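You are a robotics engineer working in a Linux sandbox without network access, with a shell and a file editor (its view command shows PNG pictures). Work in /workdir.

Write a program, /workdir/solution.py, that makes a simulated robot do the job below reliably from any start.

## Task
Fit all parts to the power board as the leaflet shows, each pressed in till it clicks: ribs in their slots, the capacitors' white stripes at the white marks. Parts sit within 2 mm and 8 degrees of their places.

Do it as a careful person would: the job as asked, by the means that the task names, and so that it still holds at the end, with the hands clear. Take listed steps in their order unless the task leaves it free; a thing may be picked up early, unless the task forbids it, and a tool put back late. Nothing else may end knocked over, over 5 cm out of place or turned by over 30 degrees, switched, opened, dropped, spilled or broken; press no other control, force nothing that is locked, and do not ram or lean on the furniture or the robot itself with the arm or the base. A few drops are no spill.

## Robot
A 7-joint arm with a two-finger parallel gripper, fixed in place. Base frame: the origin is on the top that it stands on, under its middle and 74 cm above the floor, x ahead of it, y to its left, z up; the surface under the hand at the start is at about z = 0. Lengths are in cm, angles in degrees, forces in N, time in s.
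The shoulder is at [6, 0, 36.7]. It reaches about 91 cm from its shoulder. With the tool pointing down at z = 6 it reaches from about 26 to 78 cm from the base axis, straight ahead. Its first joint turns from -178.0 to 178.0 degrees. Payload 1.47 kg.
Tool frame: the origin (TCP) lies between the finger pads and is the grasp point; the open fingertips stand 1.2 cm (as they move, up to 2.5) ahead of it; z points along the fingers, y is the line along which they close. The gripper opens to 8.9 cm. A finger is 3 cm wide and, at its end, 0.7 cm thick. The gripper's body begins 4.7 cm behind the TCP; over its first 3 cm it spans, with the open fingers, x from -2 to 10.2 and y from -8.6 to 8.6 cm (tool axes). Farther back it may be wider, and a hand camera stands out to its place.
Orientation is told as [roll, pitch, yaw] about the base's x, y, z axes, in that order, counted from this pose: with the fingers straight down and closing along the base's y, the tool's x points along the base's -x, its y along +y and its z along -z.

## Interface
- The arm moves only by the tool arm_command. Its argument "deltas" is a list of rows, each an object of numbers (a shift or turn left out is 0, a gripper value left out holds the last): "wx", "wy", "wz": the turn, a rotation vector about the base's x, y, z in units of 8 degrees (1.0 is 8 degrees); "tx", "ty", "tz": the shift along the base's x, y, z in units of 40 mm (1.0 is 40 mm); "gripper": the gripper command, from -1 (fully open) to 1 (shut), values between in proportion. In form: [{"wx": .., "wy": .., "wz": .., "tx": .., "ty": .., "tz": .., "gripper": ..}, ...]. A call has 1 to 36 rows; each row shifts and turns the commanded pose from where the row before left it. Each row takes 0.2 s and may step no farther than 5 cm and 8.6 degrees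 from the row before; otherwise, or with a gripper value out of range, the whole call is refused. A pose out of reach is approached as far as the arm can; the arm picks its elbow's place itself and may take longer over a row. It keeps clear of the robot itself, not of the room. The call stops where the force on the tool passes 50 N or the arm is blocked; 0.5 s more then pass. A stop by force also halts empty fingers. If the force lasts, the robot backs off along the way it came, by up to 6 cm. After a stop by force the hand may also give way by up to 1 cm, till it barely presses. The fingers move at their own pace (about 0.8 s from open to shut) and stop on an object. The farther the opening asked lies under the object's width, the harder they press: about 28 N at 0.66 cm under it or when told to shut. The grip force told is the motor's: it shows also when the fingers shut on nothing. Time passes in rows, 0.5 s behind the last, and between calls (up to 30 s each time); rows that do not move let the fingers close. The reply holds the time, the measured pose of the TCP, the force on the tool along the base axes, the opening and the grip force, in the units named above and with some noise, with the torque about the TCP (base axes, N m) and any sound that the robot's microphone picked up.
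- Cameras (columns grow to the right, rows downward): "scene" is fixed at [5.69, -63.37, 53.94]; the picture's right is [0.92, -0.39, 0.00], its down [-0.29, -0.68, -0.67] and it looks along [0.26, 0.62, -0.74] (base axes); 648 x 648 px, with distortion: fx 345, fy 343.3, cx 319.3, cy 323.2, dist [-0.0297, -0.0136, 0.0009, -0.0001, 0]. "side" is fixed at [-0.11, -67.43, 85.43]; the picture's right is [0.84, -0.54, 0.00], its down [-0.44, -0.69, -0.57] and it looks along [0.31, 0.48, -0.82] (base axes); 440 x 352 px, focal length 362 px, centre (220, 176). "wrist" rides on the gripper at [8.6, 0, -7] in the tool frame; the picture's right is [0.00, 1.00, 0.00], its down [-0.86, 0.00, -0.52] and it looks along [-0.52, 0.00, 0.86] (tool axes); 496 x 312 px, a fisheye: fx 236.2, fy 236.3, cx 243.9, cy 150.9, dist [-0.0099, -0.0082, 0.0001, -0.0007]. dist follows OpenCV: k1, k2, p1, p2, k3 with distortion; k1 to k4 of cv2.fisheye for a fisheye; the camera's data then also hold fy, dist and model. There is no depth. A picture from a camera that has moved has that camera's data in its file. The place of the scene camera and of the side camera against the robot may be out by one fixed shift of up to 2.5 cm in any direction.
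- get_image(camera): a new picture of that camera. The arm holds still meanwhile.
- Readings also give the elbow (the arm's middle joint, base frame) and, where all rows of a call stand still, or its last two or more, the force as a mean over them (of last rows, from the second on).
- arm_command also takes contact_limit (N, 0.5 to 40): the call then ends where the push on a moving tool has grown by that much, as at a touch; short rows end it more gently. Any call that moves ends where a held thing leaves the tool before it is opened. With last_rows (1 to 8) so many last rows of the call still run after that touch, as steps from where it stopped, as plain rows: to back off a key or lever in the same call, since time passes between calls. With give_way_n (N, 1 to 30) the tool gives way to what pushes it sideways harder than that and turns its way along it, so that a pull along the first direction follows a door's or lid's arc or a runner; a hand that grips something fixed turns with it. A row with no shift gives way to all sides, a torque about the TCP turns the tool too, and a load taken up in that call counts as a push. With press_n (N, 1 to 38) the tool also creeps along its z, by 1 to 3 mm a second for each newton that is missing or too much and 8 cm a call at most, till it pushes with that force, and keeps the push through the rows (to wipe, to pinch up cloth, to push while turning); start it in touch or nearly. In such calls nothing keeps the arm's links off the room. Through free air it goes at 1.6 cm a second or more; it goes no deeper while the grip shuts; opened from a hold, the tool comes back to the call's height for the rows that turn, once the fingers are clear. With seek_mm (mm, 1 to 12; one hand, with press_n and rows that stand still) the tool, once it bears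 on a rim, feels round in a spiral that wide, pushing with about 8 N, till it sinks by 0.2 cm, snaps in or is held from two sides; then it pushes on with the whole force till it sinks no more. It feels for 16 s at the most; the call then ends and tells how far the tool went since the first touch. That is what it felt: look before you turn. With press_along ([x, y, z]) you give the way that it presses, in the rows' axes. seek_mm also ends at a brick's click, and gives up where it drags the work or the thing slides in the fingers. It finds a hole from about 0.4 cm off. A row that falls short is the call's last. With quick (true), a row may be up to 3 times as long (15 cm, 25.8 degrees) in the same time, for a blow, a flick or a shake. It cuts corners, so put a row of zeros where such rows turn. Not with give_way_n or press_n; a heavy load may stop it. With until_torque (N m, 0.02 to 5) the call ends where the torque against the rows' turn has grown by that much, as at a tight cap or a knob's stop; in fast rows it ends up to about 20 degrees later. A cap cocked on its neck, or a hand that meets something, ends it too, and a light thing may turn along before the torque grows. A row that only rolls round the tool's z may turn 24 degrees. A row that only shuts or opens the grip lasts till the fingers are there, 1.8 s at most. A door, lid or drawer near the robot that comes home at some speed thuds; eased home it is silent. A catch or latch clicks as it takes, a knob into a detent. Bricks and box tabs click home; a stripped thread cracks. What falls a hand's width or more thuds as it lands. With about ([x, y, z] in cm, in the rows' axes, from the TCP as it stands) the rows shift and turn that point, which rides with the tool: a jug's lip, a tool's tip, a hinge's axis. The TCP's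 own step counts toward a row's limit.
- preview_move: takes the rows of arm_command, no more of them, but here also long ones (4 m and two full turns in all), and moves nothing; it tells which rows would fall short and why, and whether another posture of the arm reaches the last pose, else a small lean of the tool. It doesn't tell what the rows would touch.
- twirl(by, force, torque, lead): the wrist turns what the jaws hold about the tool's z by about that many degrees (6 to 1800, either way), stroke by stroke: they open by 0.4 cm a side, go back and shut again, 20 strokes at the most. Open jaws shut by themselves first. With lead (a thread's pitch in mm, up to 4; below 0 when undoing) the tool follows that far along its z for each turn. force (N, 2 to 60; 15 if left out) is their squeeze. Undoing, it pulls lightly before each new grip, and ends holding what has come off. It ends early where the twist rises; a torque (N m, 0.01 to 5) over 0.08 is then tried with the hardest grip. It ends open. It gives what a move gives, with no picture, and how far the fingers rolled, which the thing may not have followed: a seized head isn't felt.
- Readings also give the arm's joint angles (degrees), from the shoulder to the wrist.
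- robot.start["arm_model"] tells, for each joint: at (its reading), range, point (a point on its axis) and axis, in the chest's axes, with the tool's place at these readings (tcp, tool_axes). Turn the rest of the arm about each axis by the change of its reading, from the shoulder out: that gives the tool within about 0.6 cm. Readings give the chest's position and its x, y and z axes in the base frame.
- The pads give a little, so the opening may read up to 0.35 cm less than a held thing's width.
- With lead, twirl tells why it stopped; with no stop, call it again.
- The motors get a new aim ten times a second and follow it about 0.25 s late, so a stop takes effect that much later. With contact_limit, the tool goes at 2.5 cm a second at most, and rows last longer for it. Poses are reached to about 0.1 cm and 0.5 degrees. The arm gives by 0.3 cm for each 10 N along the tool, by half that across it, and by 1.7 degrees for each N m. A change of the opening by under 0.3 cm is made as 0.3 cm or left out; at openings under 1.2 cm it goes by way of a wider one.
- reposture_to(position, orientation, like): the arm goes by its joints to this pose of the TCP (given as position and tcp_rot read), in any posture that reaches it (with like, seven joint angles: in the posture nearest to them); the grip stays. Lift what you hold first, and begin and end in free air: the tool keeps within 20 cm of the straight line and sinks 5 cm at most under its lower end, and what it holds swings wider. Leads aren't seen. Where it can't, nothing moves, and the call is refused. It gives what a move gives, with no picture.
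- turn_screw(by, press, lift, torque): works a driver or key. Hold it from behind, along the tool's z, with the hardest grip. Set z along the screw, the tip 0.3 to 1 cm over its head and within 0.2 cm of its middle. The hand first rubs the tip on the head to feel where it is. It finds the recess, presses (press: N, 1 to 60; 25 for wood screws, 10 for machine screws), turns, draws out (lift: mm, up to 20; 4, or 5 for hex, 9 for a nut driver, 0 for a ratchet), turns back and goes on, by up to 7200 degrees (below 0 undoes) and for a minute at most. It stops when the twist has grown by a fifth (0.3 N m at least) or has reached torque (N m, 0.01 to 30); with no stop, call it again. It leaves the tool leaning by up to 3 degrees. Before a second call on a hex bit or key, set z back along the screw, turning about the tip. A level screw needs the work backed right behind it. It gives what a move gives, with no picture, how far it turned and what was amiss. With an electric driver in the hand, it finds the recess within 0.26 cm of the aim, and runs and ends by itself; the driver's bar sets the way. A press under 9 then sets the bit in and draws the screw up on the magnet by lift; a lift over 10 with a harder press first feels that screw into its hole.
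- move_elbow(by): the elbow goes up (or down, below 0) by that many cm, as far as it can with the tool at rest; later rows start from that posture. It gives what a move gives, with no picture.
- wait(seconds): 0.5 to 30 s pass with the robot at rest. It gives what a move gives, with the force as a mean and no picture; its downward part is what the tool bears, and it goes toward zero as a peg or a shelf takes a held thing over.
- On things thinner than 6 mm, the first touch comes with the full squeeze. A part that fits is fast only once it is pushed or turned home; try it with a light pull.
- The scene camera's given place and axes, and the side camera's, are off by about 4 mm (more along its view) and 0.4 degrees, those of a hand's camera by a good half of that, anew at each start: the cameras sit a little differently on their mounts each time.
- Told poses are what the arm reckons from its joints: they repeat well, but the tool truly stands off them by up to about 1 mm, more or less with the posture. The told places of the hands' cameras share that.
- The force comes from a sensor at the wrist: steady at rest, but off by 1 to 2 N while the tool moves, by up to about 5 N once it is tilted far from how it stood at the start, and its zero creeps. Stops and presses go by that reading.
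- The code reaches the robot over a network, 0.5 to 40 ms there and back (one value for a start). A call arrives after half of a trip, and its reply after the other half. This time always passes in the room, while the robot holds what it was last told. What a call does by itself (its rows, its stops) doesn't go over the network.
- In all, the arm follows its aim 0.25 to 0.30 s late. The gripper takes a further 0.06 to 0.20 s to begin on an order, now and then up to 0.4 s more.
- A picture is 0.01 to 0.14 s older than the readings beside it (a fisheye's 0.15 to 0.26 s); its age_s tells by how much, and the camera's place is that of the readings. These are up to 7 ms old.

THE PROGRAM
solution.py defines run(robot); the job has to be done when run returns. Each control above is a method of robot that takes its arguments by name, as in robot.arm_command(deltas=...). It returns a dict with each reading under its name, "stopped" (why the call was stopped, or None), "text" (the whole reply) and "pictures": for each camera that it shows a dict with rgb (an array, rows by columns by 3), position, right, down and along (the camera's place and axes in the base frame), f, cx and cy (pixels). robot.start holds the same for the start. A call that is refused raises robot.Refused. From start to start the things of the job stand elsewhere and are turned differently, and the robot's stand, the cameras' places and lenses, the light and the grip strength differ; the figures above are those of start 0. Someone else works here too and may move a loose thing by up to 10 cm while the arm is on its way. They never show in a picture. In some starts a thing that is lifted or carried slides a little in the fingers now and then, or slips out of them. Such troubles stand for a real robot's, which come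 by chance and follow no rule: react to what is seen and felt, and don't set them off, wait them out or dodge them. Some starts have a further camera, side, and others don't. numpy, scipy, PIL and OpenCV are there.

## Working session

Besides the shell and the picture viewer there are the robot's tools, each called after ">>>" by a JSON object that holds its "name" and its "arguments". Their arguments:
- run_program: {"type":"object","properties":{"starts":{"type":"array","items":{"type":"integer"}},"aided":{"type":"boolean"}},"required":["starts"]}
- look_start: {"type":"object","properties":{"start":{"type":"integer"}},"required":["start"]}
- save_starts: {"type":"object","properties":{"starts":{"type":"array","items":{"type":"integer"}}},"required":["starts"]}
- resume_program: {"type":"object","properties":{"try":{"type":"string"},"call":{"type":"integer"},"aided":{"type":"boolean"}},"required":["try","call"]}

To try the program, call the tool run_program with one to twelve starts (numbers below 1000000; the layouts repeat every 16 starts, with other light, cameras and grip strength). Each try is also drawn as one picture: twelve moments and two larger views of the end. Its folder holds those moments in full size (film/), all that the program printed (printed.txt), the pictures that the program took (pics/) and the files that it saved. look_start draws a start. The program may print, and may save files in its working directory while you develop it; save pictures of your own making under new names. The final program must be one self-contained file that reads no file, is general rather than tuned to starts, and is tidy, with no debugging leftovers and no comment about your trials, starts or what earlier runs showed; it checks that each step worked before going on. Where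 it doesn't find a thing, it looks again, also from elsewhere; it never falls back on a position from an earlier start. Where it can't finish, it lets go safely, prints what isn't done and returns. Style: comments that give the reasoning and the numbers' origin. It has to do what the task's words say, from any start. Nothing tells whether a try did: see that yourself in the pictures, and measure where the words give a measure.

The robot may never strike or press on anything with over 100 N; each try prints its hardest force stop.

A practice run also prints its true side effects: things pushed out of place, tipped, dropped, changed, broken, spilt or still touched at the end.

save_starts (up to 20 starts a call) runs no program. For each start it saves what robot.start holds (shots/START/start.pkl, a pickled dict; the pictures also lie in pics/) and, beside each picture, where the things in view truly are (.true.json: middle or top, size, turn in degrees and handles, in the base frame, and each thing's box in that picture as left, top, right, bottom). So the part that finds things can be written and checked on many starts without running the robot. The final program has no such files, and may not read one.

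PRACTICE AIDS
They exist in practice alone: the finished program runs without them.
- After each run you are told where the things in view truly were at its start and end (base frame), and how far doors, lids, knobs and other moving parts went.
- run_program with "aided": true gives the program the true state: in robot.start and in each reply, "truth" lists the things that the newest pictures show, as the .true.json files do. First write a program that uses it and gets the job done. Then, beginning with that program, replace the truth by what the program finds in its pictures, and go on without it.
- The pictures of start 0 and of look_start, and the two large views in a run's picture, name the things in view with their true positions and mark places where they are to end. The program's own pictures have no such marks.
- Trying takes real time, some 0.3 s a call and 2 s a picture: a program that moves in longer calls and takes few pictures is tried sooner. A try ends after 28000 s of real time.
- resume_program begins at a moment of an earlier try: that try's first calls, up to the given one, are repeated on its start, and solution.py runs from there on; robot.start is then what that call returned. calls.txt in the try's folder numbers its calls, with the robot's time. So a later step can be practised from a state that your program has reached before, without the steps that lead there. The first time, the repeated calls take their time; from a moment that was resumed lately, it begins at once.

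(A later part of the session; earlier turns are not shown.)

View /workdir/v/m.png

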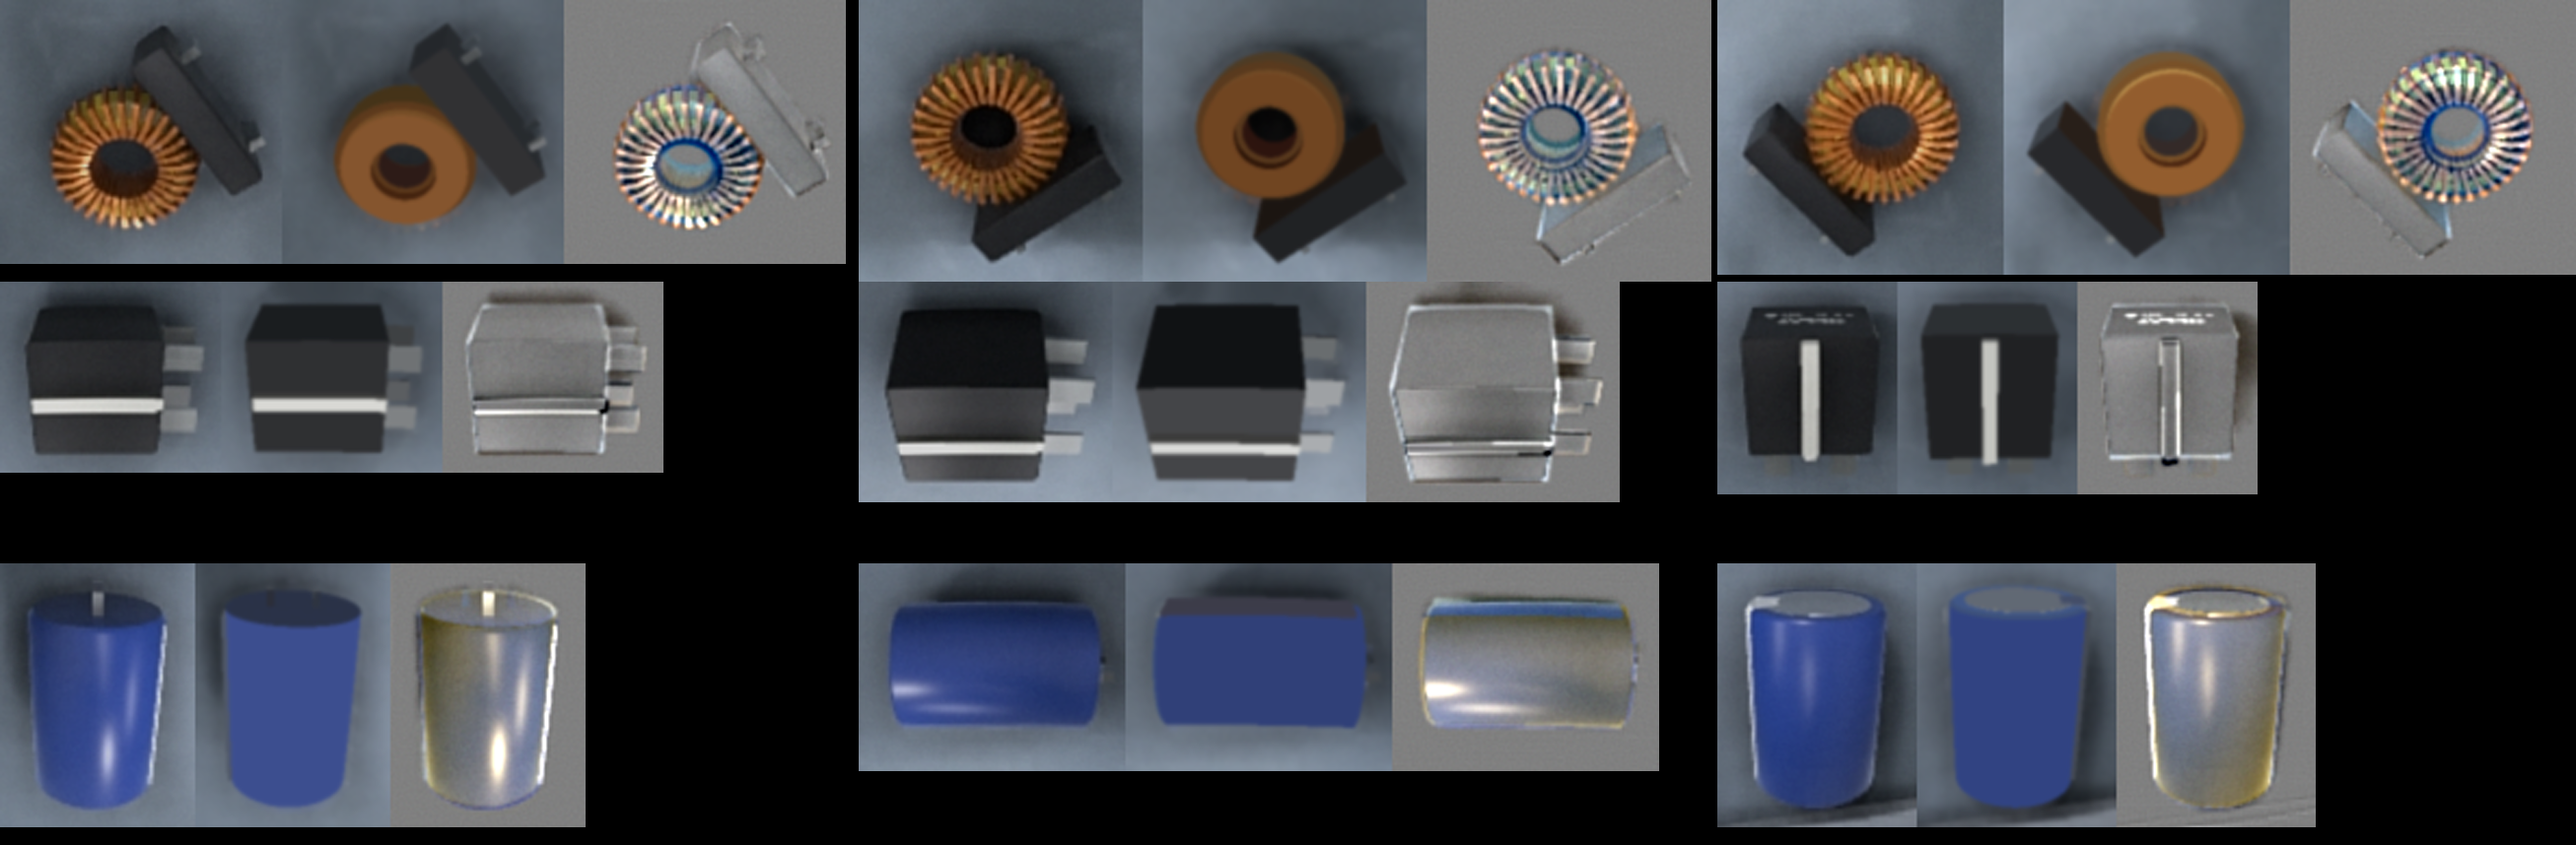

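```bash
cd /workdir && ls -la . dev dev/src runs && cat dev/build.py && cat dev/src/00_head.py dev/src/10_models.py
```

```text
.:
total 44
drwxr-xr-x  8 agent agent 4096 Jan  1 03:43 .
drwxr-xr-x 22 root  root  4096 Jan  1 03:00 ..
drwxr-xr-x  3 agent agent 4096 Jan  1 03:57 dev
drwxr-xr-x  2 agent agent 4096 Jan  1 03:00 pics
drwxr-xr-x  6 agent agent 4096 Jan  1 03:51 runs
drwxr-xr-x 18 agent agent 4096 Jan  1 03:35 shots
-rw-r--r--  1 agent agent 7019 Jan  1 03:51 solution.py
drwxr-xr-x  3 agent agent 4096 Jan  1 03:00 start0
drwxr-xr-x  2 agent agent 4096 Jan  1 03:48 v

dev:
total 76
drwxr-xr-x 3 agent agent  4096 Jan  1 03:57 .
drwxr-xr-x 8 agent agent  4096 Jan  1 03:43 ..
-rw-r--r-- 1 agent agent  2782 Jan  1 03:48 ba.py
-rw-r--r-- 1 agent agent   290 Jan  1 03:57 build.py
-rw-r--r-- 1 agent agent  4097 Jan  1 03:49 geo.py
-rw-r--r-- 1 agent agent   176 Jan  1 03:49 he15.npy
-rw-r--r-- 1 agent agent   987 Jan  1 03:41 mont.py
-rw-r--r-- 1 agent agent 22470 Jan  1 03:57 sol.py
drwxr-xr-x 2 agent agent  4096 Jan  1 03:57 src
-rw-r--r-- 1 agent agent   877 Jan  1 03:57 t1.py
-rw-r--r-- 1 agent agent   703 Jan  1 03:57 t_util.py
-rw-r--r-- 1 agent agent  4117 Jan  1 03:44 xlib.py

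dev/src:
total 36
drwxr-xr-x 2 agent agent  4096 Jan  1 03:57 .
drwxr-xr-x 3 agent agent  4096 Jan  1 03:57 ..
-rw-r--r-- 1 agent agent  2368 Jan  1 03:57 00_head.py
-rw-r--r-- 1 agent agent  7265 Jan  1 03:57 10_models.py
-rw-r--r-- 1 agent agent 12837 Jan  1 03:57 20_vision.py

runs:
total 24
drwxr-xr-x 6 agent agent 4096 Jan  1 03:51 .
drwxr-xr-x 8 agent agent 4096 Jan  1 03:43 ..
drwxr-xr-x 4 agent agent 4096 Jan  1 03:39 002_start0
drwxr-xr-x 4 agent agent 4096 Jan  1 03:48 003_start15
drwxr-xr-x 4 agent agent 4096 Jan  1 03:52 004_start11
drwxr-xr-x 4 agent agent 4096 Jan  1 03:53 004_start15
import glob,sys
src=''.join(open(f).read() for f in sorted(glob.glob('/workdir/dev/src/*.py')))
open('/workdir/dev/sol.py','w').write(src)
if len(sys.argv)>1:
    extra=''.join('\n\n'+open(f).read() for f in sys.argv[1:] if f!='final')
    open('/workdir/solution.py','w').write(src+extra)
"""Fit the fifteen parts to the power board, in the leaflet's order.

Everything is found by laying solid models over the hand camera's pictures. A part that
lies on its side is taken with a leaning hand, stood up, and taken anew from above; then
it is set into its socket by sight and touch and pressed till it clicks.
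Lengths are in cm, angles in degrees, forces in N. A pose is a 4 x 4 matrix.
"""
import itertools

import cv2
import numpy as np
from scipy.spatial.transform import Rotation

X, Y, Z = np.eye(3)
DOWN = np.diag([-1.0, 1.0, -1.0])       # the tool's axes at roll = pitch = yaw = 0


class Trouble(Exception):
    """A step didn't work out; the caller looks again and tries another way."""


# ---------------------------------------------------------------------------- poses

def turn(axis, degrees):
    """The rotation matrix about a unit axis."""
    return cv2.Rodrigues(np.radians(degrees) * np.asarray(axis, float))[0]


def pose(at=(0, 0, 0), rotation=None, yaw=0.0):
    T = np.eye(4)
    T[:3, :3] = turn(Z, yaw) if rotation is None else rotation
    T[:3, 3] = at
    return T


def inverse(T):
    return pose(-T[:3, :3].T @ T[:3, 3], T[:3, :3].T)


def carry(T, points):
    return np.asarray(points, float) @ T[:3, :3].T + T[:3, 3]


def shifted(T, by):
    return pose(T[:3, 3] + by, T[:3, :3])


def nudged(T, step):
    """T shifted by step[:3] and turned about its own origin by step[3:] (radians)."""
    return pose(T[:3, 3] + step[:3], cv2.Rodrigues(np.asarray(step[3:], float))[0] @ T[:3, :3])


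def offset(A, B):
    """The step that nudges B to A."""
    return np.r_[A[:3, 3] - B[:3, 3], Rotation.from_matrix(A[:3, :3] @ B[:3, :3].T).as_rotvec()]


def apart(A, B):
    """Distance and angle between two poses."""
    step = offset(A, B)
    return np.linalg.norm(step[:3]), np.degrees(np.linalg.norm(step[3:]))


def unit(v):
    return v / np.maximum(np.linalg.norm(v, axis=-1, keepdims=True), 1e-9)


def heading(v):
    return np.degrees(np.arctan2(v[1], v[0]))


def lean(v):
    """The angle between a unit vector and the vertical."""
    return np.degrees(np.arccos(np.clip(v[..., 2], -1, 1)))


def levelled(T):
    return pose(T[:3, 3], yaw=heading(T[:3, 0]))


CORNERS = np.array(list(itertools.product((-1.0, 1.0), repeat=3)))
QUARTER_TURNS = np.round(Rotation.create_group("O").as_matrix())    # the 24 of a cube


# --------------------------------------------------------------------------- models
# The sizes were measured in close pictures of the things. Colours are as the camera
# shows them on a face turned to the light, in a picture where the table reads TABLE.

TABLE = np.array([120.0, 134.0, 152.0])
BLACK, WHITE, METAL = (50, 50, 54), (225, 225, 222), (175, 178, 184)
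GREY, RESIST, COPPER = (160, 163, 175), (45, 100, 65), (180, 110, 50)
BLUE, GREEN, RED = (45, 70, 170), (70, 170, 85), (175, 48, 52)
ORANGE, YELLOW = (225, 115, 42), (215, 190, 45)


class Solid:
    """A box or, with a bore, a tube round its own z (a cylinder if the bore is 0)."""

    def __init__(self, T, half, colour, bore=None):
        self.T, self.half, self.colour, self.bore = T, np.array(half, float), colour, bore
        self.turned = not np.allclose(T[:3, :3], np.eye(3))

    def placed(self, T):
        return Solid(T @ self.T, self.half, self.colour, self.bore)

    def hit(self, origin, rays):
        """For rays (3 x ...) from an origin: how far each goes, and which face it meets."""
        o = [origin[k] - self.T[k, 3] for k in range(3)]
        if self.turned:
            R = self.T[:3, :3].astype(np.float32)
            o = [sum(R[j, k] * o[j] for j in range(3)) for k in range(3)]
            rays = np.tensordot(R.T, rays, 1)
        o = [np.float32(v) for v in o]
        half = self.half.astype(np.float32)
        near, far = [], []
        for k in (range(3) if self.bore is None else (2,)):
            per = 1 / (rays[k] + np.float32(1e-12))
            mid, span = -o[k] * per, half[k] * np.abs(per)
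            near.append(mid - span)
            far.append(mid + span)
        if self.bore is None:
            t = np.maximum(np.maximum(near[0], near[1]), near[2])
            met = t < np.minimum(np.minimum(far[0], far[1]), far[2])
            face = np.where(t == near[2], 2, t == near[1])
        else:
            flat = rays[0] ** 2 + rays[1] ** 2 + np.float32(1e-12)
            mid = -(o[0] * rays[0] + o[1] * rays[1]) / flat
            miss = (o[0] * rays[1] - o[1] * rays[0]) ** 2 / flat     # squared, from the axis
            if np.all(flat < 1e-9):
                mid, miss = near[0], o[0] ** 2 + o[1] ** 2
            outer = np.sqrt(np.maximum(half[0] ** 2 - miss, 0) / flat)
            inner = np.sqrt(np.maximum(np.float32(self.bore) ** 2 - miss, 0) / flat)
            t = np.maximum(near[0], mid - outer)
            in_bore = np.abs(t - mid) < inner
            face = np.where(in_bore, 1, 2 * (t == near[0]))
            t = np.where(in_bore, mid + inner, t)
            met = t < np.minimum(far[0], mid + outer)
        return np.where(met & (t > 0), t, np.float32(np.inf)), face


def box(x, y, z, colour):
    """A box; each extent is a pair (from, to) or half a width about 0."""
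    low, high = np.array([(-e, e) if np.isscalar(e) else e for e in (x, y, z)], float).T
    return Solid(pose((low + high) / 2), np.abs(high - low) / 2, colour)


def tube(x, y, z, radius, colour, bore=0.0):
    return Solid(pose((x, y, (z[0] + z[1]) / 2)), (radius, radius, (z[1] - z[0]) / 2), colour, bore)


def moved(solids, T):
    return [s.placed(T) for s in solids]


class Model:
    def __init__(self, solids):
        self.solids = solids
        self.corners = np.array([carry(s.T, CORNERS * s.half) for s in solids])
        self.colours = np.repeat([s.colour for s in solids], 3, axis=0).astype(np.float32)


class Kind(Model):
    """A kind of part. Its origin is the middle of its outline, z is up and a rib is at +y.

    half: half its outline. body: the extent in z of what the fingers may hold. hue: the
    colour that gives it away. twofold: it fits either way round.
    """

    def __init__(self, name, half, body, hue, solids, twofold=False):
        super().__init__(solids)
        self.name, self.half, self.body = name, np.array(half, float), body
        self.hue, self.twofold = hue, twofold


def capacitor_solids(foot=-2.1, top=2.5, radius=1.5, lid=1.17, stripe=0.48, proud=1.54, tab=0.9):
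    return [tube(0, 0, (foot, top - 0.08), radius, BLUE),
            tube(0, 0, (foot, top - 0.01), radius - 0.08, BLUE),
            tube(0, 0, (top - 0.1, top), lid, METAL),
            box(stripe, (-proud, -1.3), (foot + 0.15, top - 0.1), WHITE),
            box(0.4, (-1.45, -tab), (top - 0.1, top + 0.02), WHITE),
            box(0.09, (0.42, 0.58), (-2.5, foot), METAL),
            box(0.09, (-0.58, -0.42), (-2.5, foot), METAL)]


def choke_solids(foot=-2.0, deck=-1.05, hub=0.68, outer=1.7, inner=0.62, thick=0.8, pin_x=1.3, pin_y=0.5):
    ring = [tube(0, 0, (-thick + 0.3, thick - 0.3), outer, COPPER, inner),
            tube(0, 0, (-thick, thick), outer - 0.2, COPPER, inner + 0.15)]
    pins = [box((x - 0.08, x + 0.08), (y - 0.08, y + 0.08), (-2.4, foot), METAL)
            for x in (-pin_x, pin_x) for y in (-pin_y, pin_y)]
    return [box(1.9, 1.0, (foot, deck), BLACK), *moved(ring, pose((0, 0, hub), turn(X, 90))), *pins]


def relay_solids(foot=-1.1, rib=0.16, proud=1.55, rib_top=1.8, blade_x=0.75, blade_y=0.7, wide=0.3, thin=0.04):
    blades = [box((x - wide, x + wide), (y - thin, y + thin), (-1.9, foot), METAL)
              for x in (-blade_x, blade_x) for y in (-blade_y, blade_y)]
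    return [box(1.4, 1.3, (foot, 1.9), BLACK), box(rib, (1.3, proud), (foot, rib_top), WHITE), *blades]


def card_solids(colour, plug=-1.5, wide=2.2, deep=0.4, edge=-1.5, thin=0.09, rib=-1.2, chip=0.2):
    return [box(2.6, thin, (edge, 2.3), colour), box(wide, deep, (-2.3, plug), BLACK),
            box(0.8, (-0.3, 0), (chip - 0.45, chip + 0.45), BLACK),
            box((rib - 0.15, rib + 0.15), (deep, deep + 0.2), (-2.3, plug), METAL)]


def fuse_solids(colour, foot=-0.5, blade_x=0.72, wide=0.4):
    return [box(1.45, 0.4, (foot, 1.7), colour),
            *[box((x - wide, x + wide), 0.04, (-1.7, foot), METAL) for x in (-blade_x, blade_x)]]


def terminal_solids(ways, rib=0.16, proud=0.95, rib_top=1.35, screw=0.3, hole=0.0):
    """A terminal block has a screw on top and a wire hole in front for each way, 1.1 apart."""
    solids = [box(0.55 * ways, 0.75, 1.5, GREEN), box(rib, (0.75, proud), (-1.5, rib_top), GREEN)]
    for x in 1.1 * (np.arange(ways) - (ways - 1) / 2):
        solids += [tube(x, 0, (1.4, 1.52), screw, (85, 90, 92)),
                   box((x - 0.28, x + 0.28), (-0.76, -0.7), (hole - 0.3, hole + 0.3), BLACK)]
    return solids


CAPACITOR = Kind("capacitor", (1.5, 1.5, 2.5), (-2.1, 2.5), "blue", capacitor_solids())
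CHOKE = Kind("ring choke", (1.9, 1.0, 2.4), (-2.0, 2.4), "copper", choke_solids(), twofold=True)
RELAY = Kind("relay", (1.4, 1.3, 1.9), (-1.1, 1.9), "black", relay_solids())
CONTROL = Kind("control card", (2.6, 0.45, 2.3), (-1.5, 2.3), "blue", card_solids(BLUE))
DRIVER = Kind("driver card", (2.6, 0.45, 2.3), (-1.5, 2.3), "red", card_solids(RED))
FUSE_20 = Kind("yellow fuse", (1.45, 0.4, 1.7), (-0.5, 1.7), "yellow", fuse_solids(YELLOW), twofold=True)
FUSE_40 = Kind("orange fuse", (1.45, 0.4, 1.7), (-0.5, 1.7), "copper", fuse_solids(ORANGE), twofold=True)
SHORT = Kind("short terminal block", (1.1, 0.75, 1.5), (-1.5, 1.5), "green", terminal_solids(2))
LONG = Kind("long terminal block", (1.65, 0.75, 1.5), (-1.5, 1.5), "green", terminal_solids(3))
```

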